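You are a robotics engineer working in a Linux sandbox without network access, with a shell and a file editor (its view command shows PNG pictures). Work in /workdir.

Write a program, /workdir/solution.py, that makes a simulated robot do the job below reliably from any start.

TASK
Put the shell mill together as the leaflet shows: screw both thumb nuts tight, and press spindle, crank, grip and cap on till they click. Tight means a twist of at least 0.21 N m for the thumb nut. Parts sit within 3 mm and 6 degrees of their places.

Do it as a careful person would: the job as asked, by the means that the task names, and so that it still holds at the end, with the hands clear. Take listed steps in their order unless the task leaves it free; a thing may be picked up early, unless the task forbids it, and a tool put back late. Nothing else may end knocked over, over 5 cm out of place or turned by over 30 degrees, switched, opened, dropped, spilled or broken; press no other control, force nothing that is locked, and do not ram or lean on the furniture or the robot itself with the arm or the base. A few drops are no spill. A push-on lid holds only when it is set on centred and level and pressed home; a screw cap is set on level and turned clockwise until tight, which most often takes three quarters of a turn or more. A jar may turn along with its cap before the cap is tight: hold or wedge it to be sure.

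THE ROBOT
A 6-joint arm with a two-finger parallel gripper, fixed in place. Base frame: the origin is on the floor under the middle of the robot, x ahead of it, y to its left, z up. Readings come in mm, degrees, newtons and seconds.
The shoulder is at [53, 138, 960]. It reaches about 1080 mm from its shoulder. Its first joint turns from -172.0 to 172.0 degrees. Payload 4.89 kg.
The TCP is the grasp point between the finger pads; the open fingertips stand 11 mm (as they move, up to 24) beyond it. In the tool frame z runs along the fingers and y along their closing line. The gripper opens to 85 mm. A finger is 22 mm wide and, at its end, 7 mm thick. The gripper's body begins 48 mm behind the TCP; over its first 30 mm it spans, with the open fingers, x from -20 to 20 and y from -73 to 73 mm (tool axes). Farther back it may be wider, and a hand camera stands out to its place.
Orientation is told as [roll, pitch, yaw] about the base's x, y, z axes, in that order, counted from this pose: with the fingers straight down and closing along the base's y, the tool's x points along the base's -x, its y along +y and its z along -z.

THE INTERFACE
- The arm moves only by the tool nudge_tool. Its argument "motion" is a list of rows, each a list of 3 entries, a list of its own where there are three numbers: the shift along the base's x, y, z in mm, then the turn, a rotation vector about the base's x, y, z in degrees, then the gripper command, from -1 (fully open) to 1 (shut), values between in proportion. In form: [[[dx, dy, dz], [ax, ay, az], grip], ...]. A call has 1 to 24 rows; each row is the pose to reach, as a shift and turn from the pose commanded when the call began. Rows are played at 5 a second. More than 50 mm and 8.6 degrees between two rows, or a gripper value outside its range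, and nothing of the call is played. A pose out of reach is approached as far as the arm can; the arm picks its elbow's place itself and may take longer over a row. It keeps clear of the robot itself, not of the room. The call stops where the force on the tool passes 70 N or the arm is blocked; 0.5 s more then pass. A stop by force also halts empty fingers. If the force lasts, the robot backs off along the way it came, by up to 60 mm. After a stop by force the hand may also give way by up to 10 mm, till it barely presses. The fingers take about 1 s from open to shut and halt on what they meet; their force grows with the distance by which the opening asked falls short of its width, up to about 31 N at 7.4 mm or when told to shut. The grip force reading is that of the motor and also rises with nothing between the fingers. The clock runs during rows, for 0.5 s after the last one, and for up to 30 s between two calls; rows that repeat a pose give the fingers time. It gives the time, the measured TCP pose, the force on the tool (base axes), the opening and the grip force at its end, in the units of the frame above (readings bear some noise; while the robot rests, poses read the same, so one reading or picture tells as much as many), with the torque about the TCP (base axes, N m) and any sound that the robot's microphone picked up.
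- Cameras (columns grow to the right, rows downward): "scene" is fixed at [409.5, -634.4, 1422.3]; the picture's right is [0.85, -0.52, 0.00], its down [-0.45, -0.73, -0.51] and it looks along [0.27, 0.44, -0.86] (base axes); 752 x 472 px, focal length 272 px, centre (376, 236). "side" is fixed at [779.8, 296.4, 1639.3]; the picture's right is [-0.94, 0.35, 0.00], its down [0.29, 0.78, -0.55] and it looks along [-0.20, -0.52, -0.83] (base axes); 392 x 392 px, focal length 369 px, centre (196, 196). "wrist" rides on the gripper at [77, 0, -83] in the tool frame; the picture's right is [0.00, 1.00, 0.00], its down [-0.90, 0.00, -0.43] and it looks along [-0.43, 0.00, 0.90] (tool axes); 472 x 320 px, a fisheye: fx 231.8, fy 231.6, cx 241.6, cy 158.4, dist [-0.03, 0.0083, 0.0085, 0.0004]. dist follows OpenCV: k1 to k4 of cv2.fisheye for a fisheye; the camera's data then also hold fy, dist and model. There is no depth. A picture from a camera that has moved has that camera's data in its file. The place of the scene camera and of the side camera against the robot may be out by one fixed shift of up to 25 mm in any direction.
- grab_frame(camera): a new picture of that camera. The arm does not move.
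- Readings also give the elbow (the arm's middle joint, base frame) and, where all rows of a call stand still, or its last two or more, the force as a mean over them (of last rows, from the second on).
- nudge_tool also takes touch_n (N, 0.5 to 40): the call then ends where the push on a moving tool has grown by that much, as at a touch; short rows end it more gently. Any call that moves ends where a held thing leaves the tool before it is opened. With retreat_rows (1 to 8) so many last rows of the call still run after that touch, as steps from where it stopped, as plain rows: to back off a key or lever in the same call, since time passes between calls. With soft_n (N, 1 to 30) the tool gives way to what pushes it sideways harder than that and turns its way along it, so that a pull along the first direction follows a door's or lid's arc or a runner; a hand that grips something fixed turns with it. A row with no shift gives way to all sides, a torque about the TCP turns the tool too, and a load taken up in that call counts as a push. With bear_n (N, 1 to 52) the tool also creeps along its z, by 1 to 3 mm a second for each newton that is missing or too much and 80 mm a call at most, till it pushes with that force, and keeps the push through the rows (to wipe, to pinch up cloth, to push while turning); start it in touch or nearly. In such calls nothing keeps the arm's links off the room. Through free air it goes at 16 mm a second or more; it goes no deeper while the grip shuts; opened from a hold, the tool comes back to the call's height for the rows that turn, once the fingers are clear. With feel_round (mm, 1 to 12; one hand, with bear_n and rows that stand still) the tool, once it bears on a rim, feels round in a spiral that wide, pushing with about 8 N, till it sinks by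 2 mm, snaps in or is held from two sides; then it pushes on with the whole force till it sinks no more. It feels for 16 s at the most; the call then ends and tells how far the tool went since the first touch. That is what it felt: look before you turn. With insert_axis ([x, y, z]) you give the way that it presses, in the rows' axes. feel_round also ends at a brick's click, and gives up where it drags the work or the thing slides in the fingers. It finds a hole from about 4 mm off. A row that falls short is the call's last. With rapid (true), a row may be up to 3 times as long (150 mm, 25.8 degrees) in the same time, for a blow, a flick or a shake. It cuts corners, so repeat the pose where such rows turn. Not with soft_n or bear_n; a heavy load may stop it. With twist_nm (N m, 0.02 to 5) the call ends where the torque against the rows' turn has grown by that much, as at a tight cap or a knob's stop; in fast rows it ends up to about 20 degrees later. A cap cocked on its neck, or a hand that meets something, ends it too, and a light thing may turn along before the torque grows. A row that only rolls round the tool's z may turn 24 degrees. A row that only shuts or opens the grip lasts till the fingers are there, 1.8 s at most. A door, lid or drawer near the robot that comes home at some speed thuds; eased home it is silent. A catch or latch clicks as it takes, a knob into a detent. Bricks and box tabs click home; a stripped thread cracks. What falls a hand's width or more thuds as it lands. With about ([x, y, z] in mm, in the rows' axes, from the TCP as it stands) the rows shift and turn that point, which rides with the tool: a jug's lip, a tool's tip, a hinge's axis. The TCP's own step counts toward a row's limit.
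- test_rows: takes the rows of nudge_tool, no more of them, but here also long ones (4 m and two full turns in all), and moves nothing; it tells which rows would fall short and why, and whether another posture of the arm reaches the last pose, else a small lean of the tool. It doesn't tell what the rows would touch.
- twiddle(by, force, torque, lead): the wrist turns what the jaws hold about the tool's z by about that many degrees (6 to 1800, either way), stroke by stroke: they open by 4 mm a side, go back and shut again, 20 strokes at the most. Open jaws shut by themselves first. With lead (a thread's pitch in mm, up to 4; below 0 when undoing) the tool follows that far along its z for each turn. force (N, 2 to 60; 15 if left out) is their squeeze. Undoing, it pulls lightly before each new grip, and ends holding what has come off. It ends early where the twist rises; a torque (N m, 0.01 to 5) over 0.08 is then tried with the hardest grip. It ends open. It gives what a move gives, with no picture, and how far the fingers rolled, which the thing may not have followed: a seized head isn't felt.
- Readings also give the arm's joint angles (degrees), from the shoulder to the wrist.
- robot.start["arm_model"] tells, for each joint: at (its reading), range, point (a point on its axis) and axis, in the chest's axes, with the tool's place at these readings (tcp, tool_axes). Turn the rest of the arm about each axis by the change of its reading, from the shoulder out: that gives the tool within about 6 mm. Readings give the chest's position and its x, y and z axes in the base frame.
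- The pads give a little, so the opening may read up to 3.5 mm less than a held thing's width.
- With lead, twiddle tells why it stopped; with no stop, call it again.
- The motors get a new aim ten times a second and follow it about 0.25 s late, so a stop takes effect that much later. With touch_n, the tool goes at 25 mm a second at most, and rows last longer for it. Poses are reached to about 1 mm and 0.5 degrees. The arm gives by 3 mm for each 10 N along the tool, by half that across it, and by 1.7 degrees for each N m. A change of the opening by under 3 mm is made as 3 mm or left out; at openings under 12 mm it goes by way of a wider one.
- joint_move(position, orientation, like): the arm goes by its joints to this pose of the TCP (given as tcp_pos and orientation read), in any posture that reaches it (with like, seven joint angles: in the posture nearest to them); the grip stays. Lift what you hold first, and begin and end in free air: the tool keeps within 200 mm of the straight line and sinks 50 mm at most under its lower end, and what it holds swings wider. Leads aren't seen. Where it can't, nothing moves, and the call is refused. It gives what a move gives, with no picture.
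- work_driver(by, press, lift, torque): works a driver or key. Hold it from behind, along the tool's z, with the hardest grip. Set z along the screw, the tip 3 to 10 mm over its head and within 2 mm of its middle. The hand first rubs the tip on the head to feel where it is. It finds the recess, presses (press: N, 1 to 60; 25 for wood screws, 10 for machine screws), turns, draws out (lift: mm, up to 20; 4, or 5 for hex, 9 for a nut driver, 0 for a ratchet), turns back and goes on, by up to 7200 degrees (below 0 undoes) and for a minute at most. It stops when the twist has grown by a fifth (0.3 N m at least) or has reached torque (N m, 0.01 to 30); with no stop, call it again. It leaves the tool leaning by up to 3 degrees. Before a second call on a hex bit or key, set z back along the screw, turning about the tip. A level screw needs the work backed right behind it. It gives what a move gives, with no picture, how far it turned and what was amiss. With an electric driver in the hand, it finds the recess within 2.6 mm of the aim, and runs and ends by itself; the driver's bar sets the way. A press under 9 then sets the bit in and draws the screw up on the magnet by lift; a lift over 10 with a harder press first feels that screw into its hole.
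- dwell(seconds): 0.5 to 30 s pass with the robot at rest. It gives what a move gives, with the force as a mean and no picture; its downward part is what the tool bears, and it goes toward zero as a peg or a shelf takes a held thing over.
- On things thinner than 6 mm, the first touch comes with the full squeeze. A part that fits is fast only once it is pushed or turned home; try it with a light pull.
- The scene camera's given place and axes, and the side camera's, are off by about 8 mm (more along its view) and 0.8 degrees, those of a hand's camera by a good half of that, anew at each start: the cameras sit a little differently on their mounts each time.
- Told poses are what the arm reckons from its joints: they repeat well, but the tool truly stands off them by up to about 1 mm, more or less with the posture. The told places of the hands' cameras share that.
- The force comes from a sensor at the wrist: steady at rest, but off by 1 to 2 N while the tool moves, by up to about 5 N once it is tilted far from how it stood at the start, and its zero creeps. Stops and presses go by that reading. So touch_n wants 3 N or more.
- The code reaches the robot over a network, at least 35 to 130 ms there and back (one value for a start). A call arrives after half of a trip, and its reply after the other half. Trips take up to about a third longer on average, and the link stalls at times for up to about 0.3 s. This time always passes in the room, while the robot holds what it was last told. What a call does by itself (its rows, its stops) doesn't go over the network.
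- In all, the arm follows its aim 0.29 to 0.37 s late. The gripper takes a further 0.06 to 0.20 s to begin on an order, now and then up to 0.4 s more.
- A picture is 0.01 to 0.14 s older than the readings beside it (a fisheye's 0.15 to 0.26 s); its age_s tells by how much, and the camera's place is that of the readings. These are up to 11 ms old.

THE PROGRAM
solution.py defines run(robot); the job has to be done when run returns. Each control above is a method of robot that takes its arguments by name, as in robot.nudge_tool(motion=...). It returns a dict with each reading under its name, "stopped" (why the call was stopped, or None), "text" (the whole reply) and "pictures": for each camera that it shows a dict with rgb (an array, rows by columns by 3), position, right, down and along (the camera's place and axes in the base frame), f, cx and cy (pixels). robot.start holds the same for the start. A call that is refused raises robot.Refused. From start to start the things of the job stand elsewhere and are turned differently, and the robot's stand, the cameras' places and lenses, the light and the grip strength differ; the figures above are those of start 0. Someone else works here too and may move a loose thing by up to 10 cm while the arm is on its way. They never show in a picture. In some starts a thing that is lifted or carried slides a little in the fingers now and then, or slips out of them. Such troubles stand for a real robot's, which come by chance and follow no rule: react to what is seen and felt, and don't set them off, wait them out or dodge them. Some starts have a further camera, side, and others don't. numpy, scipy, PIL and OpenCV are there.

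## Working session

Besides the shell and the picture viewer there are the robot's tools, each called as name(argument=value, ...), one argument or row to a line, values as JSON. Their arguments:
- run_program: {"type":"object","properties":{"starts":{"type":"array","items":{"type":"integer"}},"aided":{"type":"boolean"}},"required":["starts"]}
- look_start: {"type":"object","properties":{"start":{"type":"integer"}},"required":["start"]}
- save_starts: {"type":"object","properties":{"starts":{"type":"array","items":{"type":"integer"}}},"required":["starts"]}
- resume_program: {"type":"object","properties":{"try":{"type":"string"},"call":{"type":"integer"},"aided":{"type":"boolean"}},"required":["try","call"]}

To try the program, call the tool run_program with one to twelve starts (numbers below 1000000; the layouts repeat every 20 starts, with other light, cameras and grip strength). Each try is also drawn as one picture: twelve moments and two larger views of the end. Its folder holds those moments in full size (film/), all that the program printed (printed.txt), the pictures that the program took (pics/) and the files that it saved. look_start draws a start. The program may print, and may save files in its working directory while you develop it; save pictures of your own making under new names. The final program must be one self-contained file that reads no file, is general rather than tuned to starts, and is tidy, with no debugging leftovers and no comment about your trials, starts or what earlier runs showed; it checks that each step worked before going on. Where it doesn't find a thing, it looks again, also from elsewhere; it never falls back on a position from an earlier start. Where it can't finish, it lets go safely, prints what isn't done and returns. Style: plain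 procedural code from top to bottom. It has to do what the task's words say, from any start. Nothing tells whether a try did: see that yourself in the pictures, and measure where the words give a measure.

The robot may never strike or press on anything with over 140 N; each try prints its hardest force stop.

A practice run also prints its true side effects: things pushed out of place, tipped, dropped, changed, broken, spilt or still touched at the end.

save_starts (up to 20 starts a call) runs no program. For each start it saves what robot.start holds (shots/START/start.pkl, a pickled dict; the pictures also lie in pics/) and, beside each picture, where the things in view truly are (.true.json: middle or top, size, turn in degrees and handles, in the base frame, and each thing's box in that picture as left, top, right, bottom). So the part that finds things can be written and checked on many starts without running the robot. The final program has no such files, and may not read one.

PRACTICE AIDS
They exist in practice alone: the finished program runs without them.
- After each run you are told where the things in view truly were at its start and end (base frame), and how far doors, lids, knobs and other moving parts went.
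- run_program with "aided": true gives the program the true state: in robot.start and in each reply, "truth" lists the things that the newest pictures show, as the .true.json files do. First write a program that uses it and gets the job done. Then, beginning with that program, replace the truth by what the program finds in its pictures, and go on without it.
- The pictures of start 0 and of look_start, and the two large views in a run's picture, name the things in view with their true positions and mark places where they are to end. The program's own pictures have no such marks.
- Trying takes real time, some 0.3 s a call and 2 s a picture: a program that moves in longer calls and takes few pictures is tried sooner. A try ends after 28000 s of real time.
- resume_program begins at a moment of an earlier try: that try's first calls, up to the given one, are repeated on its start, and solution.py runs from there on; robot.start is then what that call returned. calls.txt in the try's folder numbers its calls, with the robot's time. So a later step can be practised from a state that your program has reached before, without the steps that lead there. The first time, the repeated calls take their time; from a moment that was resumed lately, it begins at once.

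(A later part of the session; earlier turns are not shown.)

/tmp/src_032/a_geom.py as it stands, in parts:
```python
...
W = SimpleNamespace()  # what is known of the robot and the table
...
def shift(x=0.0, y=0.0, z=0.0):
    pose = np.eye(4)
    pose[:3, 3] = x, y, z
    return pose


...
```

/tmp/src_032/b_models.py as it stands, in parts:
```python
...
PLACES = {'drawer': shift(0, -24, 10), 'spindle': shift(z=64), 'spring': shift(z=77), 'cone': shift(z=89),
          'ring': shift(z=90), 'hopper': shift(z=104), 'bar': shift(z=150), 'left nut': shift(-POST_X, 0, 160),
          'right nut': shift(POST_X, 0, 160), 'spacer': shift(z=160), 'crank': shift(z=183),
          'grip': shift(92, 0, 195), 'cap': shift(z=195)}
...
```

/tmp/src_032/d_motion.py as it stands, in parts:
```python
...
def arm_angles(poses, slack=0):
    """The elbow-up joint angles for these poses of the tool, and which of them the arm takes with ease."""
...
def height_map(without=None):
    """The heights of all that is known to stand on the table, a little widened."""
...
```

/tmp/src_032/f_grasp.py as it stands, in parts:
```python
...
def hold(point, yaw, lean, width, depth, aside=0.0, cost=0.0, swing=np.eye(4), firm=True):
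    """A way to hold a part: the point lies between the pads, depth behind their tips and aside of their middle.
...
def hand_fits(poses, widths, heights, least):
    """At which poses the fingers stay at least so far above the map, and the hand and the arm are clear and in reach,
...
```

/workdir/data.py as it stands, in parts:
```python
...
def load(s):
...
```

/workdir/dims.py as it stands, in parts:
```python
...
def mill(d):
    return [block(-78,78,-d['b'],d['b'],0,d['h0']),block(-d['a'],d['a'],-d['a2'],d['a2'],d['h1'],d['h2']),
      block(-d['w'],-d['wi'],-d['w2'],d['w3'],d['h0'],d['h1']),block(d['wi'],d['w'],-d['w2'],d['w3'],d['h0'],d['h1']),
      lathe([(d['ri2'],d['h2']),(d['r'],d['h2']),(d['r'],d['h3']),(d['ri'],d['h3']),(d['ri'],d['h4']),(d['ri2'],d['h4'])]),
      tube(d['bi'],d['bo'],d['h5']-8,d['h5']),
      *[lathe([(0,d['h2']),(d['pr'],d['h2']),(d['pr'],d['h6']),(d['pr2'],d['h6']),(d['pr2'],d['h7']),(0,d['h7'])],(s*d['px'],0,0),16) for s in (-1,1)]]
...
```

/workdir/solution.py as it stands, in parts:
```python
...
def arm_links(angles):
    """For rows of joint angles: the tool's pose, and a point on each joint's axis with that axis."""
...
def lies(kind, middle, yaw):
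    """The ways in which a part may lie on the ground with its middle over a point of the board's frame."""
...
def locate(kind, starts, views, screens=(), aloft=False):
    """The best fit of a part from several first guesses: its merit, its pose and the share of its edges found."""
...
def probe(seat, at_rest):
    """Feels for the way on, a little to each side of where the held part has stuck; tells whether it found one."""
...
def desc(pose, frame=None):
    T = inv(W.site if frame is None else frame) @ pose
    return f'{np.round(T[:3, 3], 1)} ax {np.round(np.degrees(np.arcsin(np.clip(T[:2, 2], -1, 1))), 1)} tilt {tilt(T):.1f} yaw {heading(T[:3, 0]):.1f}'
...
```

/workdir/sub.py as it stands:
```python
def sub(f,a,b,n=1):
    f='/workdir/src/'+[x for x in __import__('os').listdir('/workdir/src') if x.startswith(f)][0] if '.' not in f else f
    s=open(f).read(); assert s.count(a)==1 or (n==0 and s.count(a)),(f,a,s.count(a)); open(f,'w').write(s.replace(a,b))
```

```bash
cd /workdir; cat src/i_build.py src/j_run.py; cat exp_drop.py
```

```text
# ---------------------------------------------------------------- putting the parts on

def height_over(seat):
    """How far the held part is above its seat."""
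    return (inv(W.mill @ seat) @ W.tool @ W.in_hand)[2, 3]


def hover(pose):
    """Carries the held part to a pose in the mill's frame, and looks how the part sits and where the mill stands."""
    view = look(tool_for(W.mill @ pose))
    follow_held(view)
    if follow_mill([view]) < 0.3:
        raise Lost('the mill is not where it was')


def sink(seat, height, step, at_rest):
    """Lowers the held part to a height over its seat, giving way to side forces; tells whether it got there."""
    while True:
        before = height_over(seat)
        way = height - (inv(W.mill @ seat) @ W.aim @ W.in_hand)[2, 3]
        stopped = move(shift(z=way) @ W.aim, step, touch_n=5, rest=2)
        push = (W.force - at_rest) * [1, 1, 0]
        say('sink', bool(stopped), round(height_over(seat), 1), (W.force - at_rest) @ W.mill[:3, :3])
        if norm(push) > 1.5:
            move(shift(*0.15 * push + 0.3 * unit(push)) @ W.aim, rest=1)
        if not stopped or before - height_over(seat) < 1:
            return not stopped
        step = min(step, 1.5)


def probe(seat, at_rest):
    """Feels for the way on, a little to each side of where the held part has stuck; tells whether it found one."""
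    stuck, start = height_over(seat), W.aim
    if W.held.kind == 'bar' and stuck < ENTRIES['bar'][0] - 10:
        tries = [about(W.mill[:3, 3], turn(z=angle)) for angle in (1.2, -1.2, 2.4, -2.4)]
    else:
        rings = [(1.5, 60), (3.0, 45)] if stuck > ENTRIES[W.held.kind][0] - 10 else [(1.0, 90)]
        tries = [shift(*apply(turn(z=heading(W.mill[:3, 1]) + angle), (radius, 0, 0)))
                 for radius, spacing in rings for angle in range(0, 360, spacing)]
    for aside in tries:
        say('probe', aside[:3, 3])
        play([shift(z=stuck + 2.5 - height_over(seat)) @ W.aim, shift(z=2.5) @ aside @ start], rest=1)
        move(shift(z=-4) @ aside @ start, 1.5, touch_n=5, rest=1)
        if height_over(seat) < stuck - 2:
            return True
    play([shift(z=2.5) @ W.aim, shift(z=2.5) @ start], rest=1)
    return False


def thread_on(seat):
    """Leads the held part down to its seat."""
    kind = W.held.kind
    entry, stop, highest = ENTRIES[kind]
    hover(shift(z=entry + 14) @ seat)
    move(tool_for(W.mill @ shift(z=entry + 3) @ seat), 3, rest=3, touch_n=6)
    at_rest, probes = W.force, 0
    stages = [(max(entry - 9, stop), 1.5)] + [(stop + 9, 4)] * (entry > stop + 20) + [(stop, 1.5)]
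    for height, step in stages:
        while height_over(seat) > height + 0.8 and not sink(seat, height, step, at_rest):
            if height_over(seat) < highest:
                return
            probes += 1
            if probes > 3 or not probe(seat, at_rest):
                if kind == 'spindle':  # it may be in its hole and have slid in the fingers: the click will tell
                    return
                move(shift(z=entry + 14 - height_over(seat)) @ W.aim, 4, touch_n=12)
                raise Trouble(f'the {kind} does not go on')


def slide_in_drawer(seat):
    """Leads the held drawer most of the way in and rests it there."""
    hover(shift(0, -112, 14) @ seat)
    for y, z, step in ((-112, 3.5, 3), (-22, 3, 4)):
        if move(tool_for(W.mill @ shift(0, y, z) @ seat), step, rest=1, touch_n=6):
            move(tool_for(W.mill @ shift(0, -112, 3.5) @ seat), 4, touch_n=12)
            raise Trouble('the drawer does not go in')
    move(tool_for(W.mill @ shift(0, -22, -1) @ seat), 1.5, touch_n=3)


def shut_drawer():
    """Pushes the drawer home by its knob."""
    home = W.mill @ shift(0, -98.5, 28 + fingertip(0)) @ hand(90)
    along = W.mill[:3, 1]
    travel(shift(*-36 * along) @ home, 0)
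    for _ in range(3):
        if (home - W.tool)[:3, 3] @ along > 9:
            move(shift(*-6 * along) @ home, 3, touch_n=6)
        move(shift(*3 * along) @ home, 1.2, touch_n=4)
        short = (home - W.tool)[:3, 3] @ along
        say('drawer short', round(short, 1))
        if short < 1.5:
            break
    move(shift(*-20 * along) @ W.aim, 6)
    set_opening(50)
    if short > 2.5:
        raise Trouble('the drawer is not home')


def bear_down(forces, clicks):
    """Presses down, harder each time, till there has been a click, and then once more; tells whether there was one."""
    for force in forces:
        clicked = W.clicks > clicks
        play([W.aim] * 4, bear_n=force, insert_axis=[0, 0, -1])
        if clicked:
            break
    return W.clicks > clicks


def press(part):
    """Presses a part on with the fingertips; they stand to both sides of the spindle where that sticks out."""
    top, opening = (12, 14) if part.kind == 'crank' else (SHAPES[part.kind].size[2], 0)
    on_top = PLACES[part.name] @ shift(z=top + fingertip(opening)) @ hand(90)
    follow_mill([look(shift(z=22) @ W.mill @ on_top, opening)])
    goal = W.mill @ on_top
    touched = move(shift(z=6) @ goal, 4, touch_n=5) or move(shift(z=-6) @ goal, 1.5, touch_n=5)
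    if touched and (W.tool - goal)[2, 3] < 6:
        bear_down((22, 28, 34, 40), part.clicks)
    say('pressed', part.name, (W.tool - goal)[2, 3], W.clicks - part.clicks)
    move(shift(z=35) @ W.aim, 6, rest=1)
    check(part)
    if W.clicks == part.clicks:
        raise Trouble(f'the {part.name} did not click')


def screw(nut, by, torques):
    """Turns a nut on by so many degrees at most, for each torque; tells whether its twist rose to one of them."""
    grasp = hold((0, 0, 9.4), 0 if nut.name == 'left nut' else 180, 0, BANDS['nut'][0], 6.5)
    follow_mill([look(shift(z=30) @ nut.pose @ grasp.pose, grasp.width + 12)])
    if move(nut.pose @ grasp.pose, 4, rest=1, touch_n=6):
        let_go(grasp.width + 12)
        raise Trouble(f'the fingers do not get round the {nut.name}')
    stopped = None
    for torque in torques:
        left = by
        while left > 30 and not stopped:
            reply = note(W.robot.twiddle(by=min(left, 1800), force=25, torque=torque, lead=LEAD))
            W.aim, W.opening, stopped = W.tool, W.width, reply['stopped']
            left, nut.turned = left - max(reply['fingers rolled'], 90), nut.turned + reply['fingers rolled']
    nut.seat = PLACES[nut.name] @ shift(z=LEAD * max(THREAD - nut.turned, 0) / 360)
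    place_mill(W.mill)
    say('screwed', nut.name, nut.turned, stopped, true_pose('nut'), true_pose('bar'))
    let_go(grasp.width + 12)
    return bool(stopped) and nut.turned > THREAD - 500


def tighten(nuts):
    """Draws the nuts tight in turn, so that the bar stays level, till neither gives any more."""
    firm = 0
    for nut in nuts * 5:
        firm = firm + 1 if screw(nut, 360, TIGHT) else 0
        if firm == 3:
            return
    raise Trouble('the nuts are not tight')


def named(name):
    return next((part for part in W.parts if part.name == name), None)


def mount(part, name, seat):
    """Notes that a part is on the mill; a nut rests at the top of its thread at first."""
    part.name, part.turned = name, 0
    part.seat = PLACES[name] @ shift(z=LEAD * THREAD / 360) if part.kind == 'nut' else seat
    place_mill(W.mill)


def clear_lane():
    """Moves the loose parts out of the drawer's way."""
    for part in list(W.parts) * 3:
        if not part.name and part.kind != 'drawer' and in_drawer_lane(apply(part.pose, SKINS[part.kind])).any():
            examine(part)
            move_aside(part)


def put_on(name):
    """Fetches a part and sets it on the mill."""
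    if name == 'drawer':
        clear_lane()
    part, seat = fetch(name)
    if not W.held:
        mount(part, name, seat)
        return part
    part.clicks = W.clicks
    if name == 'drawer':
        slide_in_drawer(seat)
    else:
        thread_on(seat)
    if name == 'spindle' and not bear_down([22] + [30] * 5, part.clicks):
        move(shift(z=40) @ W.aim, 4, rest=1)
        raise Trouble('the spindle did not click')
    say('on', name, round(height_over(seat), 1))
    let_go(W.grasp.width + (6 if name == 'drawer' else 10), 45 if name == 'drawer' else 30)
    mount(part, name, seat)
    return part


def check(part):
    """Looks whether a part sits in its place; one that does not counts as loose again."""
    shape, views = SHAPES[part.kind], []
    for pitch in (60, 75, 50):
        views.append(look(viewpoint(apply(part.pose, shape.middle), 200, pitch, views, part)))
        follow_mill(views)
        pose, share = fit(shape, part.pose, views, (2, 2, 2, 3, 3, 3), screens=built(but=part.name))
        off, askew = norm(apply(pose - part.pose, shape.middle)), tilt(pose)
        say('check', part.name, round(share, 2), round(off, 1), round(askew, 1), miss(part.kind, part.pose), draw_all('check_' + part.kind, views, pose))
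        if share > 0.35 and off < 4.5 and askew < (7 if max(shape.size) > 45 else 14):
            return
    W.parts, W.fallen, W.searches = [other for other in W.parts if other is not part], part, 0
    raise Lost(f'the {part.name} is not in its place')


def recover(trouble):
    """Frees the hand after a step that went wrong, and looks round again if something is lost."""
    say('TROUBLE', repr(trouble))
    if W.held:
        set_opening(0)
        if W.width > 1.5:
            set_down()
        else:
            W.held, W.fallen, W.searches, trouble = None, W.held, 0, Lost('it fell')
    if isinstance(trouble, Lost):
        W.searches += 1
        if not (W.fallen and W.searches % 2 and find_fallen(W.fallen)):
            survey()


def do_step(name):
    """Puts a part on, makes it fast and checks it."""
    part = named(name) or put_on(name)
    if name in ('crank', 'grip', 'cap'):
        press(part)
        return
    if name == 'drawer':
        shut_drawer()
    elif name == 'left nut':
        screw(part, THREAD - 200 - part.turned, SNUG)
    elif name == 'right nut':
        screw(part, THREAD + 300 - part.turned, SNUG)
        tighten([named('left nut'), part])
    check(part)


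# ---------------------------------------------------------------- the job

def begin(robot):
    W.robot, W.arm, W.chest = robot, robot.start['arm_model'], shift(*robot.start['chest position'])
    W.bias, W.mount, W.opening, W.clicks, W.surveys = np.zeros(3), np.eye(4), 85.0, 0, 0
    W.parts, W.misses, W.troubles, W.held, W.fallen, W.searches = [], [], [], None, None, 0
    W.random = np.random.default_rng(0)
    note(robot.start)
    W.aim = W.tool


def get_bearings():
    """Finds and measures the mill, from other places if need be, and then finds the parts."""
    views = [make_view(picture) for picture in W.robot.start['pictures'].values()]
    for attempt in range(4):
        try:
            find_board(views, attempt)
            measure_mill(views[-2:])
            survey()
            W.before = mill_views()
            return
        except (Trouble, W.robot.Refused):
            say('TROUBLE', traceback.format_exc())
            if attempt == 3:
                raise


def build(steps):
    """Goes through the steps, striking each off the list once it has worked."""
    while steps:
        try:
            if W.troubles:
                recover(W.troubles[-1])
            do_step(steps[0])
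            W.troubles, W.fallen, W.searches, W.before = [], None, 0, mill_views()
            say('DONE', steps[0], keep(steps[0].replace(' ', '_')))
            steps.pop(0)
        except (Trouble, W.robot.Refused) as trouble:
            W.troubles.append(trouble)
            if len(W.troubles) > 11:
                raise


def withdraw():
    """Puts down whatever is still in the fingers, and lifts the hand clear."""
    if W.held:
        try:
            set_down()
        except (Trouble, W.robot.Refused):
            move(shift(z=-350) @ W.aim, 5, touch_n=5)
            let_go(W.width + 10)
    move(shift(z=60) @ W.aim, 10, rest=1, touch_n=10)


def run(robot):
    begin(robot)
    steps = list(PLACES)
    try:
        get_bearings()
        build(steps)
        print('The mill is put together.')
    except Exception as error:
        say('FAILED', traceback.format_exc())
        print(f'Gave up: {error}. Not done: {", ".join(steps)}.')
    withdraw()
_hover, _do = hover, do_step
def hover(pose):
    name = W.step
    if name in W.to_drop:
        W.to_drop.remove(name)
        rows = paced(way_to(tool_for(W.mill @ pose), W.opening)); k = int(len(rows) * W.dice.uniform(.2, .8)) + 1
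        play(rows[:k]); set_opening(W.width + 14); snap()
        say('set DROP', name, k, len(rows), desc(W.tool @ W.in_hand), true_pose(W.held.kind))
        raise Trouble('dropped')
    _hover(pose)
def do_step(name):
    W.step = name
    if len(W.troubles) > 6: raise RuntimeError(repr(W.troubles[-1]))
    _do(name)
def screw(*a): return True
_run = run
def run(robot):
    W.dice = np.random.default_rng(int(abs(robot.start['pictures']['scene']['position'][0]) * 1000))
    W.to_drop = [n for n in PLACES if W.dice.uniform() < {'spindle': .7, 'drawer': .3, 'right nut': 0}.get(n, .45)]
    _run(Proxy(robot))
```

```bash
cd /workdir; cat > final.py <<'EOF'
"""Builds the final solution.py from src/: leaves out the say lines."""
import glob, re, ast, sys
text = ''.join(open(f).read() for f in sorted(glob.glob('src/*.py')))
text = ''.join(l for l in text.splitlines(True) if not re.match(r'\s*say\(', l)).rstrip('\n') + '\n'
tree = ast.parse(text)
# unused names
names = [n.id for n in ast.walk(tree) if isinstance(n, ast.Name) and isinstance(n.ctx, ast.Load)]
for node in tree.body:
    if isinstance(node, ast.FunctionDef):
        if node.name not in names and node.name != 'run': print('unused function', node.name)
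        loads = {n.id for n in ast.walk(node) if isinstance(n, ast.Name) and isinstance(n.ctx, ast.Load)}
        stores = {n.id for n in ast.walk(node) if isinstance(n, ast.Name) and isinstance(n.ctx, ast.Store)} | {a.arg for a in node.args.args}
        if stores - loads - {'_'}: print('unused in', node.name, stores - loads - {'_'})
    elif isinstance(node, (ast.Import, ast.ImportFrom)):
        for a in node.names:
            if (a.asname or a.name) not in names: print('unused import', a.name)
    elif isinstance(node, ast.Assign):
        for n in ast.walk(node):
            if isinstance(n, ast.Name) and isinstance(n.ctx, ast.Store) and n.id not in names: print('unused const', n.id)
import builtins
defined = {n.id for n in ast.walk(tree) if isinstance(n, ast.Name) and isinstance(n.ctx, ast.Store)} | {n.name for n in ast.walk(tree) if isinstance(n, (ast.FunctionDef, ast.ClassDef))} | {a.arg for n in ast.walk(tree) if isinstance(n, ast.arguments) for a in n.args + [x for x in (n.vararg, n.kwarg) if x]} | {(a.asname or a.name) for n in ast.walk(tree) if isinstance(n, (ast.Import, ast.ImportFrom)) for a in n.names} | {n.name for n in ast.walk(tree) if isinstance(n, ast.ExceptHandler)} | set(dir(builtins))
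print('undefined', set(names) - defined)
print('lines', text.count('\n'), 'longest', max(map(len, text.splitlines())), 'over 120:', sum(len(l) > 120 for l in text.splitlines()))
open(sys.argv[1] if len(sys.argv) > 1 else 'solution.py', 'w').write(text)
EOF
python3 final.py; cat rep.sh lg.sh replay.py; cat t_dry.py
```

```text
unused in arm_room {'axes'}
unused in find_part {'share'}
unused in find_fallen {'value'}
unused in probe {'at_rest'}
undefined set()
lines 1780 longest 151 over 120: 37
#!/bin/bash
# rep.sh RUN : the unusual lines of each start's log
for d in /workdir/runs/$(printf %03d $1)_*; do echo "== ${d##*_} $(cat $d/printed.txt | tail -2 | tr '\n' ' ')"; python3 - $d/log.txt <<'PY'
import sys,re
n=0; probes=0
for l in open(sys.argv[1]):
    w=l.split()
    if not w: continue
    if w[0].isdigit():
        n=w[0]
        m=re.search(r'heard: (.*?)( \||$)',l.strip())
        if m and m[1]!='snap': print('  ',n,'HEARD',m[1])
        m=re.search(r'stopped.*',l)
        if m and 'changed by as much' not in l and 'rose to the torque' not in l: print('  ',n,m[0][:130])
        continue
    t=re.sub(r' +',' ',l.strip()[2:])
    if w[0]!='#': continue
    show=w[1] in('TROUBLE','NOT','set','push','LOOSE','redo')
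    if w[1]=='probe': probes+=1
    if w[1]=='on':
        if probes: t+=f' probes {probes}'; show=True
        probes=0
    if w[1]=='slid': show=float(w[2])>3.5 or float(w[3])>5 or float(w[5])<.45
    if w[1]=='check': show=float(w[-3-w[::-1].index('TRUTH-off')-1])<.45 if 0 else (lambda v: v[0]<.45 or v[1]>2.6 or v[2]>4)([float(x) for x in re.findall(r'-?\d+\.?\d*',t)[:3]])
    if w[1]=='examine' and 'TRUTH' in t:
        v=[float(x) for x in re.search(r'TRUTH-off \[(.*?)\]',t)[1].split()]; show=sum(x*x for x in v)>2.6**2
    if w[1]=='mill': show=float(w[-1])<.5
    if show: print('  ',n,t[:150])
PY
done
#!/bin/bash
# lg.sh run[_startS] from to [width]
f=$(ls -d /workdir/runs/$(printf %03d ${1%%_*})_start${1#*_} 2>/dev/null || ls -d /workdir/runs/$(printf %03d ${1%%_*})_* | head -1)
awk -v a=$2 -v b=$3 '$1 ~ /^[0-9]+$/ {n=$1} n>=a && n<=b' $f/log.txt | grep -v grab_frame | sed 's/stops so far: [0-9]*, the hardest at [0-9]* N//; s/nudge_tool //; s/{} //; s/the force on the tool changed by as much as was asked/TOUCH/; s/; the commanded pose now lies on the row.s line, as far along as the tool got//; s/  */ /g' | cut -c1-${4:-260}
import pickle,sys,glob,time,json,os
exec(''.join(open(f).read() for f in sorted(glob.glob('/workdir/src/*.py'))))
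exec(open('/workdir/dev.py').read())
VERB=[0]
def say(*a):
    if VERB[0]: print('   #',*a)
def draw_all(*a): return ''
def keep_views(*a): return ''
def getview(f,width=85):
    p=json.load(open(f[:-4]+'.json')); p['rgb']=cv2.imread(f)[:,:,::-1].copy()
    v=make_view(p); v.hand=[*gripper(width, 1.0), block((-22, 22), (-75, 75), (-70, -44))]; v.screens=[(mesh(*v.hand), v.tool)]; return v
def load_run(d,tag='drawer'):
    vars(W).update(pickle.load(open(f'{d}/state_{tag}.pkl','rb'))); W.troubles=[]; W.robot=SimpleNamespace(truth=[],n=0)
    return sorted(glob.glob(d+'/pics/*_wrist.png'))
# planning only: no physics, no pictures
import pickle,sys,glob,time,os
exec(''.join(open(f).read() for f in sorted(glob.glob('/workdir/src/*.py'))))
exec(open('/workdir/dev.py').read())
LOG=[]
def say(*a):
    if a[0] in ('set down','TROUBLE','push') or a[0]=='take' and (a[6]>0 and a[1] not in('spring','cone','ring','hopper','grip') or a[6]>50 or a[8]>13): LOG.append(' '.join(str(x) for x in a))
def keep(t): return ''
def miss(*a): return ''
def play(poses,opening=None,rest=0,**k):
    W.opening=W.opening if opening is None else opening
    W.aim=W.tool=list(poses)[-1]; W.angles=arm_angles([W.aim])[0][0]; W.width=W.opening if W.opening or not W.expect else W.expect; W.force=np.zeros(3); W.rows+=len(poses)+rest+4
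    W.clicks+=1
def snap(): return SimpleNamespace(tool=W.tool,pose=W.tool@CAMERA)
def fit(shape,pose,*a,**k): return pose,1.
def examine(part):
    views=[]
    for pitch in (88,50): views.append(look(viewpoint(apply(part.pose,SHAPES[part.kind].middle),150+.6*max(SHAPES[part.kind].size),pitch,views,part)))
def seen_in_hand(v): return W.in_hand,1.
def follow_mill(v): return 1.
def draw_all(*a): return ''
def tighten(*a): pass
class R:
    def twiddle(s,**k): return {'fingers rolled':900,'stopped':None}
def note(r): return r
def true_pose(k): return ''
def mill_views(): return []
def survey(): raise Trouble('survey')
_take,_let=take,let_go
def take(p,g,o): W.expect=g.width; _take(p,g,o)
def let_go(*a): W.expect=0; _let(*a)
def recover(t): raise t
if __name__=='__main__':
  for s in map(int,sys.argv[2:]):
    vars(W).update(pickle.load(open(f'v/world{s}.pkl','rb'))); W.robot=R(); W.fallen=None; W.troubles=[]; W.searches=0; W.random=np.random.default_rng(0); [setattr(p,'bad_holds',[]) for p in W.parts]; W.opening=85; W.expect=0; W.clicks=0; W.rows=0; LOG.clear(); t0=time.time()
    play([W.site@shift(300,-50,227)@hand(0)])
    for name in PLACES:
        try: do_step(name)
        except Trouble as t:
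            part=min([p for p in W.parts if p.kind==kind_of(name) and not p.name] or W.parts,key=lambda p:tilt(p.pose))
            LOG.append(f'!!! {name}: {t} {desc(part.pose)}'); W.held=None; W.expect=0; part.name,part.seat=name,PLACES[name]; place_mill(W.mill); play([W.site@shift(0,-50,327)@hand(0)])
    print(s,f'{time.time()-t0:.0f}s rows {W.rows}'); print('\n'.join('     '+l for l in LOG if sys.argv[1]=='v' or '!!!' in l),flush=True)
```

```bash
cd /workdir; PYTHONPATH=. python3 - <<'EOF'
from sub import sub
sub('d_', "tools, points, axes = arm_links(angles)\n    wrist =", "tools, points, _ = arm_links(angles)\n    wrist =")
sub('e_u', "value, pose, share = locate(kind, lies(kind, spot, yaw), near)", "value, pose, _ = locate(kind, lies(kind, spot, yaw), near)")
sub('g_', "    value, pose, share = locate(kind, poses[np", "    _, pose, share = locate(kind, poses[np")
sub('g_', "desc(pose), round(value), round(share, 2), cover", "desc(pose), round(share, 2), cover")
sub('i_', "def probe(seat, at_rest):", "def probe(seat):")
sub('i_', "probe(seat, at_rest):\n                if kind", "probe(seat):\n                if kind")
EOF
python3 final.py; cp solution.py /tmp/final_033.py
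```

```text
undefined set()
lines 1780 longest 151 over 120: 37
```

run_program(
  starts=[114,119],
)

```text
start 114: the program ran to its end; ended at 1539 s after 599 calls; force stops 0; side effects: none; picture: runs/033_start114/film.png
truly, at the start (base frame, mm): mill drawer middle [798.0, 12.0, 773.0], turned -110.0 degrees; coil spring middle [696.0, -441.0, 746.0], turned 179.0 degrees; cone burr middle [598.0, -93.0, 764.0], turned -19.0 degrees; ring burr middle [896.0, -59.0, 751.0], turned 139.0 degrees; red hopper middle [535.0, -508.0, 773.0], turned 20.0 degrees; bridge bar middle [453.0, -403.0, 755.0], turned -135.0 degrees; blue spacer middle [309.0, -424.0, 762.0], turned 56.0 degrees; mill spindle middle [750.0, -255.0, 821.0], turned -135.0 degrees; thumb nut middle [390.0, -496.0, 757.0], turned 12.0 degrees; thumb nut middle [331.0, -525.0, 752.0], turned -52.0 degrees; crank arm middle [361.0, -359.0, 759.0], turned -33.0 degrees; crank grip middle [352.0, -635.0, 754.0], turned 132.0 degrees; spindle cap middle [635.0, -55.0, 758.0], turned -151.0 degrees
truly, at the end (base frame, mm): mill drawer middle [605.0, -309.0, 785.0], turned -135.0 degrees; cone burr middle [622.0, -325.0, 853.0], turned -33.0 degrees; ring burr middle [622.0, -326.0, 851.0], turned -32.0 degrees; red hopper middle [622.0, -325.0, 877.0], turned -34.0 degrees; bridge bar middle [623.0, -326.0, 905.0], turned -135.0 degrees; blue spacer middle [623.0, -326.0, 922.0], turned 86.0 degrees; mill spindle middle [622.0, -325.0, 886.0], turned -146.0 degrees; thumb nut middle [659.0, -289.0, 917.0], turned -30.0 degrees; thumb nut middle [586.0, -362.0, 917.0], turned 43.0 degrees; crank arm middle [590.0, -358.0, 949.0], turned -135.0 degrees; crank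 grip middle [557.0, -390.0, 966.0], turned 164.0 degrees; spindle cap middle [622.0, -325.0, 955.0], turned -169.0 degrees; mill box middle [622.0, -325.0, 839.0], turned -135.0 degrees; white board middle [587.0, -290.0, 759.0], turned -135.0 degrees; shell mill leaflet middle [855.0, -513.0, 873.0], turned -125.0 degrees
The mill is put together.

start 119: the program ran to its end; ended at 1386 s after 452 calls; force stops 0; side effects: none; picture: runs/033_start119/film.png
truly, at the start (base frame, mm): mill drawer middle [634.0, -23.0, 775.0], turned -159.0 degrees; coil spring middle [753.0, -290.0, 746.0], turned 127.0 degrees; cone burr middle [721.0, -156.0, 764.0], turned -40.0 degrees; ring burr middle [494.0, -126.0, 761.0], turned -92.0 degrees; red hopper middle [440.0, -520.0, 773.0], turned 55.0 degrees; bridge bar middle [321.0, -420.0, 755.0], turned 116.0 degrees; blue spacer middle [194.0, -431.0, 762.0], turned 2.0 degrees; mill spindle middle [643.0, -290.0, 821.0], turned -135.0 degrees; thumb nut middle [322.0, -617.0, 757.0], turned -179.0 degrees; thumb nut middle [260.0, -462.0, 757.0], turned 171.0 degrees; crank arm middle [364.0, -565.0, 761.0], turned -49.0 degrees; crank grip middle [232.0, -613.0, 754.0], turned -107.0 degrees; spindle cap middle [839.0, -129.0, 749.0], turned 135.0 degrees; mill box middle [516.0, -361.0, 839.0], turned -135.0 degrees; white board middle [481.0, -325.0, 759.0], turned -135.0 degrees
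truly, at the end (base frame, mm): mill drawer middle [499.0, -344.0, 785.0], turned -135.0 degrees; coil spring middle [516.0, -360.0, 833.0], turned 5.0 degrees; cone burr middle [516.0, -361.0, 853.0], turned -23.0 degrees; ring burr middle [516.0, -361.0, 851.0], turned -99.0 degrees; red hopper middle [517.0, -360.0, 877.0], turned -11.0 degrees; bridge bar middle [516.0, -361.0, 905.0], turned -135.0 degrees; blue spacer middle [516.0, -361.0, 922.0], turned 47.0 degrees; mill spindle middle [516.0, -361.0, 886.0], turned -146.0 degrees; thumb nut middle [479.0, -397.0, 917.0], turned -123.0 degrees; thumb nut middle [553.0, -324.0, 917.0], turned 122.0 degrees; crank arm middle [484.0, -393.0, 949.0], turned -135.0 degrees; crank grip middle [450.0, -425.0, 966.0], turned 161.0 degrees; spindle cap middle [516.0, -361.0, 955.0], turned 109.0 degrees; mill box middle [516.0, -361.0, 839.0], turned -135.0 degrees; white board middle [481.0, -325.0, 759.0], turned -135.0 degrees; shell mill leaflet middle [692.0, -585.0, 873.0], turned -135.0 degrees
The mill is put together.
```

View /workdir/runs/033_start119/film.png

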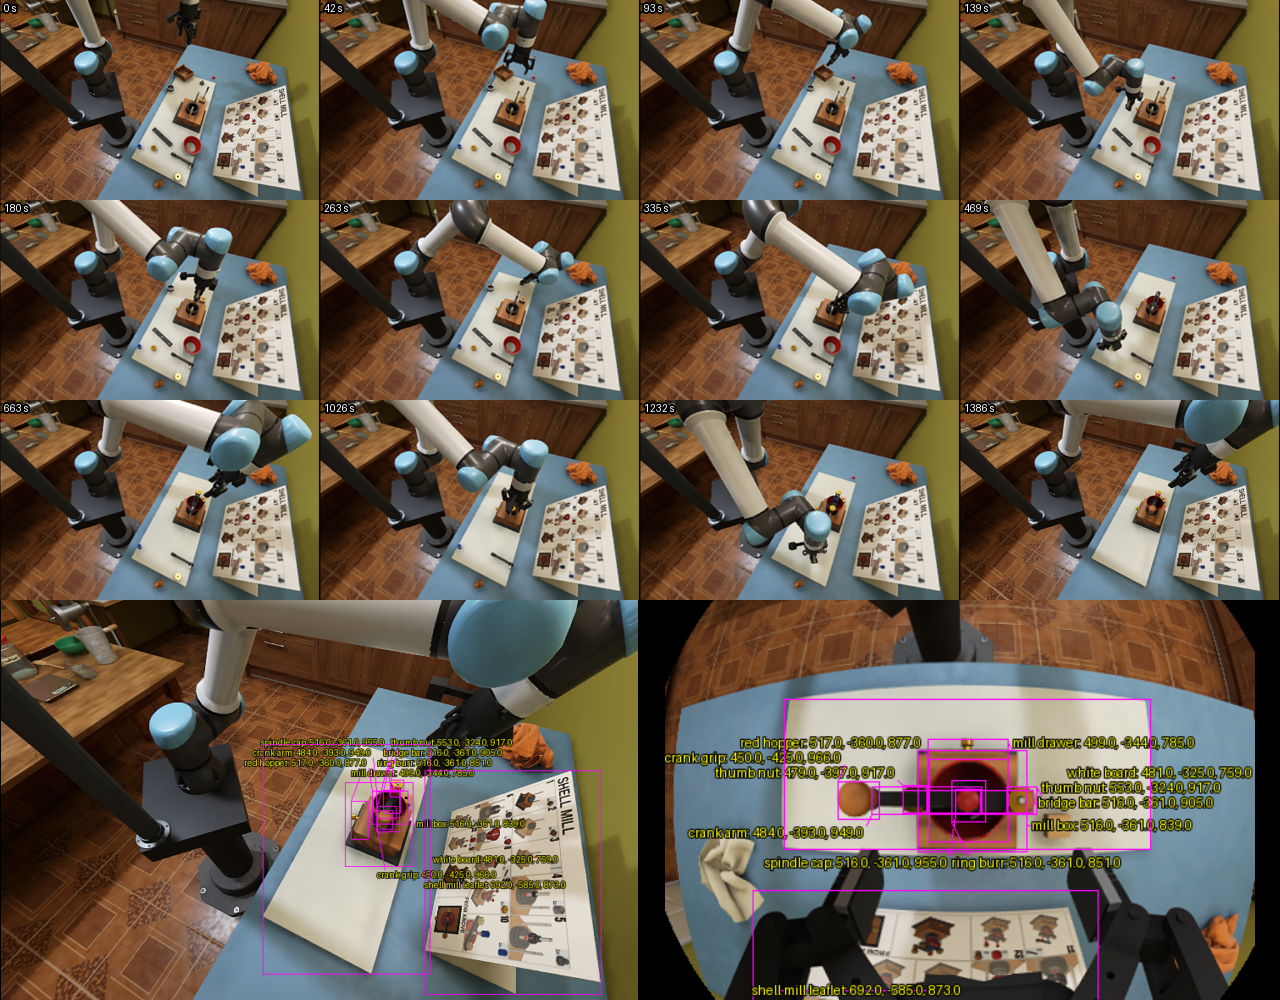

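```bash
cd /workdir; cp /tmp/final_033.py /workdir/final_033.py; ls runs/032_start84 | head -50; grep -n "#" runs/032_start84/log.txt | cut -c1-220 | sed -n '/DONE drawer/,$p' | head -70
```

```text
calls.txt
d038_cone.jpg
d044_hand_cone.jpg
d054_spring.jpg
d060_hand_spring.jpg
d070_drawer.jpg
d076_hand_drawer.jpg
d080_hand_drawer.jpg
d092_check_drawer.jpg
d100_spindle.jpg
d106_hand_spindle.jpg
d115_fallen_spindle.jpg
d119_spindle.jpg
d125_hand_spindle.jpg
d135_spindle.jpg
d141_hand_spindle.jpg
d151_spindle.jpg
d157_hand_spindle.jpg
d167_spindle.jpg
d173_hand_spindle.jpg
d183_spindle.jpg
d189_hand_spindle.jpg
d199_spindle.jpg
d205_hand_spindle.jpg
d215_spindle.jpg
d221_hand_spindle.jpg
d231_spindle.jpg
d237_hand_spindle.jpg
d247_spindle.jpg
d253_hand_spindle.jpg
d263_spindle.jpg
d269_hand_spindle.jpg
d279_spindle.jpg
d285_hand_spindle.jpg
d295_spindle.jpg
d301_hand_spindle.jpg
d311_spindle.jpg
d317_hand_spindle.jpg
d327_spindle.jpg
d333_hand_spindle.jpg
d343_spindle.jpg
d349_hand_spindle.jpg
d359_spindle.jpg
d365_hand_spindle.jpg
d375_spindle.jpg
d381_hand_spindle.jpg
d391_spindle.jpg
d397_hand_spindle.jpg
d407_spindle.jpg
d413_hand_spindle.jpg
136:   # DONE drawer 
141:   # examine spindle [-138.8   41.5    0. ] ax [-0.  0.] tilt 0.0 yaw 163.3 [0.79 0.85] gap 0.0 TRUTH-off [0.9 0.6 0.1] tilt 0  
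142:   # take spindle [  0.   0. 120.] 300 0 hand tilt 0 26 2.4
145:   # still there 0.92 [ 0.14 -0.26  0.  ]
150:   # in hand spindle [-0.6 -0.2  0.2] [-0.1  1.   0. ] 0.72 TRUTH-off [0.8 0.6 0.1] tilt 0
155:   # set DROP spindle 8 13 [-32.8   9.9 195.4] ax [0.1 0.2] tilt 0.3 yaw 153.5 [('spindle', [-153.9, -5.7, 5.1], 90, -43.0)]
156:   # TROUBLE Trouble('dropped')
162:   # fallen odds spindle 49.32737759506357 
163:   # fallen spindle [-86.9  -8.4   6.8] ax [-87.9  -1.4] tilt 91.5 yaw -87.2 61 0.83 [0.84] TRUTH-off [3.9 3.  0.1] tilt 90 
168:   # examine spindle [-226.1  -10.2    4.7] ax [88.3  1.7] tilt 89.7 yaw -177.9 [0.72 0.68] gap -0.3 TRUTH-off [1.2 0.9 0. ] tilt 90  
169:   # take spindle [ 0.  0. 71.] 180 90 hand tilt 0 26 0.0
172:   # still there 0.75 [-0.35  0.14  0.07]
177:   # in hand spindle [-0.4 -0.1  0.8] [ 0.  -1.4 -0.6] 0.74 TRUTH-off [1.2 0.9 0. ] tilt 90
179:   # set down spindle [-299.9 -102.3    5. ] ax [59.9 30.1] tilt 90.0 yaw 120.1 hand tilt 0
189:   # examine spindle [-299.6 -102.4    5.8] ax [59.4 30.6] tilt 90.5 yaw 30.3 [0.78 0.85] gap -0.5 TRUTH-off [ 1.4  1.  -0.1] tilt 90  
190:   # take spindle [ 0.  0. 71.] 180 90 hand tilt 0 26 0.0
193:   # still there 0.72 [-0.15 -0.3  -0.3 ]
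198:   # in hand spindle [-0.4 -0.1  1.4] [ 0.1 -1.3 -0.8] 0.81 TRUTH-off [ 1.3  1.1 -0.1] tilt 90
200:   # set down spindle [-299.9 -102.2    5. ] ax [60. 30.] tilt 90.0 yaw 120.0 hand tilt 0
210:   # examine spindle [-299.3 -103.1    5.4] ax [59. 31.] tilt 90.2 yaw 29.9 [0.78 0.77] gap -0.0 TRUTH-off [ 1.4  1.3 -0.1] tilt 90  
211:   # take spindle [ 0.  0. 71.] 180 90 hand tilt 0 26 0.0
214:   # still there 0.77 [-0.14 -0.48 -0.28]
219:   # in hand spindle [-0.5 -0.1  1.2] [ 0.  -1.1 -0.5] 0.79 TRUTH-off [ 1.2  0.2 -0.1] tilt 90
221:   # set down spindle [-290.3 -127.9    5. ] ax [30.1 59.9] tilt 90.0 yaw -30.1 hand tilt 0
231:   # examine spindle [-289.5 -127.5    6.6] ax [29.6 60.4] tilt 90.7 yaw 60.2 [0.79 0.76] gap -0.3 TRUTH-off [ 0.4  0.7 -0.5] tilt 90  
232:   # take spindle [ 0.  0. 71.] 180 90 hand tilt 1 26 0.0
235:   # still there 0.74 [ 0.69 -0.24 -0.41]
240:   # in hand spindle [-0.4 -0.2  0.9] [ 0.  -2.7 -0.4] 0.73 TRUTH-off [ 1.4  0.9 -0.5] tilt 90
242:   # set down spindle [-274.  -112.1    5. ] ax [29.9 60.1] tilt 90.0 yaw 150.1 hand tilt 0
252:   # examine spindle [-273.2 -112.     5. ] ax [28.9 61.1] tilt 90.0 yaw -112.7 [0.78 0.73] gap -0.0 TRUTH-off [1.2 0.9 0. ] tilt 90  
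253:   # take spindle [ 0.  0. 71.] 180 90 hand tilt 0 26 0.0
256:   # still there 0.75 [-0.04  0.02 -0.31]
261:   # in hand spindle [-0.1 -0.1  0.5] [ 0.  -1.4 -0.4] 0.69 TRUTH-off [1.7 0.3 0. ] tilt 90
263:   # set down spindle [-274.2 -112.     5. ] ax [30. 60.] tilt 90.0 yaw -30.0 hand tilt 0
273:   # examine spindle [-274.2 -112.6    5.5] ax [30. 60.] tilt 90.2 yaw 59.1 [0.96 0.93] gap -0.0 TRUTH-off [ 1.1  0.8 -0.2] tilt 90  
274:   # take spindle [ 0.  0. 71.] 180 90 hand tilt 0 26 0.0
277:   # still there 0.72 [ 0.03 -0.15 -0.29]
282:   # in hand spindle [-0.4 -0.2  0.6] [ 0.  -1.6 -0.4] 0.69 TRUTH-off [ 1.   0.9 -0.2] tilt 90
284:   # set down spindle [-273.8 -112.2    5. ] ax [29.6 60.4] tilt 90.0 yaw 150.4 hand tilt 0
290:   # TROUBLE Trouble('the spindle could not be turned the right way up')
295:   # examine spindle [-272.8 -111.8    5.4] ax [29.1 60.9] tilt 90.2 yaw 60.0 [0.81 0.95] gap -0.1 TRUTH-off [ 0.7  0.8 -0.1] tilt 90  
296:   # take spindle [ 0.  0. 71.] 180 90 hand tilt 0 26 0.0
299:   # still there 0.75 [-0.18 -0.24 -0.4 ]
304:   # in hand spindle [-0.4 -0.2  0.8] [-0.  -1.8 -0.1] 0.71 TRUTH-off [ 1.   0.3 -0.1] tilt 90
306:   # set down spindle [-274.4 -111.9    5. ] ax [30.2 59.8] tilt 90.0 yaw -30.2 hand tilt 0
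316:   # examine spindle [-274.1 -112.2    5.4] ax [29.9 60.1] tilt 90.4 yaw 59.6 [0.79 0.77] gap -0.5 TRUTH-off [1.1 0.3 0.1] tilt 90  
317:   # take spindle [ 0.  0. 71.] 180 90 hand tilt 0 26 0.0
320:   # still there 0.76 [-0.24 -0.27 -0.43]
325:   # in hand spindle [-0.2 -1.5  1.5] [-0.1 -1.4  1.1] 0.62 TRUTH-off [1.  0.3 0.1] tilt 90
327:   # set down spindle [-274.3 -111.9    5. ] ax [30.1 59.9] tilt 90.0 yaw -30.1 hand tilt 0
337:   # examine spindle [-275.  -112.2    5.4] ax [30.3 59.7] tilt 90.2 yaw 58.9 [0.75 0.68] gap -0.2 TRUTH-off [ 1.5  0.5 -0. ] tilt 90  
338:   # take spindle [ 0.  0. 71.] 180 90 hand tilt 0 26 0.0
341:   # still there 0.75 [-0.28 -0.14 -0.31]
346:   # in hand spindle [-0.4 -0.2  0.9] [ 0.  -1.3 -0.8] 0.71 TRUTH-off [ 1.6  0.5 -0. ] tilt 90
348:   # set down spindle [-290.2  -95.9    4.9] ax [30.  59.8] tilt 87.0 yaw -119.0 hand tilt 3
358:   # examine spindle [-286.4  -97.2    5.1] ax [28.7 61.3] tilt 90.0 yaw 57.1 [0.85 0.72] gap -0.0 TRUTH-off [1.4 0.9 0. ] tilt 90  
359:   # take spindle [ 0.  0. 71.] 180 90 hand tilt 0 26 0.0
362:   # still there 0.75 [-0.18 -0.05 -0.32]
367:   # in hand spindle [-0.2 -0.2  0.5] [ 0.  -1.6 -0.6] 0.81 TRUTH-off [1.5 0.8 0. ] tilt 90
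369:   # set down spindle [-290.4  -79.8    5. ] ax [30.2 59.8] tilt 90.0 yaw -30.2 hand tilt 0
379:   # examine spindle [-290.3  -79.6    5.7] ax [30.2 59.8] tilt 90.3 yaw 59.2 [0.74 0.86] gap -0.1 TRUTH-off [ 1.   1.3 -0.3] tilt 90  
380:   # take spindle [ 0.  0. 71.] 180 90 hand tilt 0 26 0.0
383:   # still there 0.76 [-0.42  0.12 -0.26]
388:   # in hand spindle [-0.4  0.   1.7] [-0.  -0.8 -0.9] 0.79 TRUTH-off [ 1.7  0.5 -0.3] tilt 90
390:   # set down spindle [-289.9  -80.2    5. ] ax [29.7 60.3] tilt 90.0 yaw 150.3 hand tilt 0
400:   # examine spindle [-289.3  -80.     5.4] ax [29.4 60.6] tilt 90.3 yaw 60.1 [0.79 0.93] gap -0.4 TRUTH-off [0.8 1.2 0.1] tilt 90  
401:   # take spindle [ 0.  0. 71.] 180 90 hand tilt 0 26 0.0
404:   # still there 0.75 [-0.24 -0.31 -0.38]
409:   # in hand spindle [-0.4 -0.1  0.9] [ 0.1 -0.9 -0.8] 0.74 TRUTH-off [1.6 0.4 0.1] tilt 90
411:   # set down spindle [-290.1  -80.     5. ] ax [29.9 60.1] tilt 90.0 yaw 150.1 hand tilt 0
```

```bash
cd /workdir; ls -la --time-style=full-iso runs/033_start114/ runs/033_start119 | cut -c24-; ls -lt --time-style=full-iso runs/033_start114/pics | sed -n '2p;$p'; ls -lt --time-style=full-iso runs/033_start119/pics | sed -n '2p;$p'; uptime; ps aux --sort=-%cpu | head -5; tail -3 runs/033_start114/calls.txt
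```

```text
ent    4096 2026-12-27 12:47:31.896413126 +0000 .
ent    4096 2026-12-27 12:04:50.644528149 +0000 ..
ent   13817 1970-01-01 00:00:00.000000000 +0000 calls.txt
ent    4096 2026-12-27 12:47:31.848413128 +0000 film
ent 1832938 1970-01-01 00:00:00.000000000 +0000 film.png
ent   20480 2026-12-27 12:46:15.014557130 +0000 pics
ent      26 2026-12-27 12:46:15.036416578 +0000 printed.txt
ent   89067 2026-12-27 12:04:50.653162140 +0000 solution.py



ent    4096 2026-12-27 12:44:25.184421511 +0000 .
ent    4096 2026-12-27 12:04:50.644528149 +0000 ..
ent   10366 1970-01-01 00:00:00.000000000 +0000 calls.txt
ent    4096 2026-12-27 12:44:25.148421513 +0000 film
ent 1840887 1970-01-01 00:00:00.000000000 +0000 film.png
ent   12288 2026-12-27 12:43:04.424320293 +0000 pics
ent      26 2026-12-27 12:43:04.452425137 +0000 printed.txt
ent   89067 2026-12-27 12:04:50.440852544 +0000 solution.py
-rw-r--r-- 1 agent agent    196 1970-01-01 00:00:00.000000000 +0000 000_scene.json
-rw-r--r-- 1 agent agent 233335 1970-01-01 00:00:00.000000000 +0000 652_wrist.png
-rw-r--r-- 1 agent agent    197 1970-01-01 00:00:00.000000000 +0000 000_scene.json
-rw-r--r-- 1 agent agent 189286 1970-01-01 00:00:00.000000000 +0000 502_wrist.png
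 12:48:09 up 13:50,  0 users,  load average: 0.13, 0.06, 0.05
USER       PID %CPU %MEM    VSZ   RSS TTY      STAT START   TIME COMMAND
root     12023  0.7  0.0      0     0 ?        I    08:31   2:00 [kdamond.0]
root         1  0.5  0.3  67480 15044 ?        S<Ll Dec26   4:18 /process_api --firecracker-init --addr 0.0.0.0:2024 --max-ws-buffer-size 32768 --block-local-connections --log-vsock-port 5002 --control-vsock-port 5001 --listen-vsock-port 2024 --tcp-readiness-only --auth-required
root     15593  0.0  0.0      0     0 ?        I    11:27   0:01 [kworker/1:2-virtio_vsock]
597 1535.2 s nudge_tool
598 1535.3 s grab_frame
599 1538.6 s nudge_tool
```

```bash
cd /workdir; cat > t_sp.py <<'EOF'
import sys
exec(open('t_dry.py').read().split("if __name__")[0])
res={}
for s in range(20):
    vars(W).update(pickle.load(open(f'v/world{s}.pkl','rb'))); W.held=None
    if s==0: print(W.arm['range'], W.arm['at'])
    print(s, np.round(W.mill[:3,3]), desc(W.leaflet))
    sp=[p for p in W.parts if p.kind=='spindle'][0]
    dr=[p for p in W.parts if p.kind=='drawer'][0]; dr.pose=W.mill@PLACES['drawer']
    H=height_map(without=sp)
    for lean in (90,80,70,60,-60,-70,-80,-90):
      for h in (90,127):
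        gs=[hold((0,0,h),y,lean,10,4) for y in range(0,360,15)]
        poses=np.array([W.mill@PLACES['spindle']@g.pose for g in gs])
        f=hand_fits(poses,[10,20],H,-1.5)&arm_angles(shift(z=43)@poses,8)[1]&arm_angles(poses,8)[1]
        res.setdefault((lean,h),[]).append(f)
print('        ',' '.join(f'{y:3d}' for y in range(0,360,15)))
for k,v in res.items(): print(f'{k[0]:4d}{k[1]:4d}',' '.join(f'{n:3d}' for n in np.sum(v,0)), 'any', np.any(v,1).sum())
EOF
python3 t_sp.py
```

```text
[[-170.0, 170.0], [-95.0, 112.0], [0.0, 0.0], [2.0, 164.0], [-66.0, 273.0], [-170.0, 170.0], [-175.0, 175.0]] [3.05, 0.65, 0.0, 103.56, 104.14, 89.85, 3.01]
0 [ 552. -255.  750.] [ -0.9 290.1 -10. ] ax [-0.  0.] tilt 0.0 yaw -6.7
1 [ 411. -396.  751.] [ -2.3 280.9 -10. ] ax [-0.  0.] tilt 0.0 yaw -3.2
2 [ 515. -503.  750.] [-24.7 267.5 -10. ] ax [-0. -0.] tilt 0.0 yaw -2.4
3 [ 481. -326.  750.] [-13.8 275.8 -10. ] ax [-0. -0.] tilt 0.0 yaw -7.2
4 [ 551. -254.  750.] [-69.6 260.8 -10. ] ax [-0.  0.] tilt 0.0 yaw -0.9
5 [ 482. -325.  750.] [  0.1 276.6 -10. ] ax [-0. -0.] tilt 0.0 yaw 7.4
6 [ 588. -361.  750.] [ 26.6 279.9 -10. ] ax [ 0. -0.] tilt 0.0 yaw 9.0
7 [ 516. -361.  750.] [-107.8  264.5  -10. ] ax [-0.  0.] tilt 0.0 yaw 5.3
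8 [ 481. -396.  750.] [ 63.3 298.1 -10. ] ax [-0. -0.] tilt 0.0 yaw -9.0
9 [ 517. -289.  750.] [ 43.5 308.7 -10. ] ax [-0.  0.] tilt 0.0 yaw -5.4
10 [ 516. -502.  750.] [-10.7 248.1 -10. ] ax [-0.  0.] tilt 0.0 yaw 1.3
11 [ 444. -362.  750.] [ 58.2 299.5 -10. ] ax [0. 0.] tilt 0.0 yaw 7.3
12 [ 516. -361.  750.] [-67.6 296.2 -10. ] ax [-0. -0.] tilt 0.0 yaw 7.9
13 [ 482. -325.  750.] [-60.3 244.4 -10. ] ax [-0. -0.] tilt 0.0 yaw 5.3
14 [ 623. -325.  751.] [-32.3 300.4 -10. ] ax [0. 0.] tilt 0.0 yaw 10.5
15 [ 550. -396.  749.] [-109.6  255.3  -10. ] ax [-0.  0.] tilt 0.0 yaw 3.7
16 [ 446. -431.  750.] [-12.1 300.6 -10. ] ax [-0.  0.] tilt 0.0 yaw -3.0
17 [ 622. -324.  750.] [ 77.5 250.7 -10. ] ax [-0. -0.] tilt 0.0 yaw 6.6
18 [ 517. -291.  751.] [ 11.2 274.5 -10. ] ax [-0.  0.] tilt 0.0 yaw -10.6
19 [ 515. -360.  750.] [ 33.7 285.7 -10. ] ax [-0. -0.] tilt 0.0 yaw 0.2
           0  15  30  45  60  75  90 105 120 135 150 165 180 195 210 225 240 255 270 285 300 315 330 345
  90  90   0   0   0   0   0   0   0   0   0   0   0   0   0   0   0   0   0   0   0   0   0   0   0   0 any 0
  90 127   0   0   0   0   0   0   0   0   0   0   0   0   0   0   0   0   0   0   0   0   0   0   0   0 any 0
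  80  90   0   0   0   0   0   0   0   0   0   0   0   0   0   0   0   0   0   0   0   0   0   0   0   0 any 0
  80 127   0   0   0   0   0   0   0   0   0   0   0   0   0   0   0   0   0   0   0   0   0   0   0   0 any 0
  70  90   0   0   0   0   0   0   0   0   0   0   0   0   0   0   0   0   6   0   0   1   8   0   0   0 any 15
  70 127  20  20  18   6   0   0   0   0   0   9  14  20  13   0   4  15   6   0   0   1   8   3   1  14 any 20
  60  90   0   0   0   0   1   0   0   0   3   0   0   0   0   0   0   0  13   0   0   4  12   0   0   0 any 19
  60 127  20  20  18  18  14   5   4   6  13  14  18  20  20  20  20  20  13   0   0   4  13  20  20  20 any 20
 -60  90   0   0   0   0  20  18  13  11  12   0   0   0   0   0   0   0   0   0   0   0   0   0   0   0 any 20
 -60 127  20  20  20  20  20  18  13  11  13  20  20  20  20  20  11   0   0   0   0   0   0   6  18  20 any 20
 -70  90   0   0   0   0  17   5   2   4  10   0   0   0   0   0   0   0   0   0   0   0   0   0   0   0 any 18
 -70 127  13   0   4  18  19  13   6  11  10   3   1  14  19   8   0   0   0   0   0   0   0   0   5  20 any 20
 -80  90   0   0   0   0   2   0   0   0   0   0   0   0   0   0   0   0   0   0   0   0   0   0   0   0 any 2
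 -80 127   0   0   0   0   4   0   0   0   0   0   0   0   0   0   0   0   0   0   0   0   0   0   0   0 any 4
 -90  90   0   0   0   0   0   0   0   0   0   0   0   0   0   0   0   0   0   0   0   0   0   0   0   0 any 0
 -90 127   0   0   0   0   0   0   0   0   0   0   0   0   0   0   0   0   0   0   0   0   0   0   0   0 any 0
```

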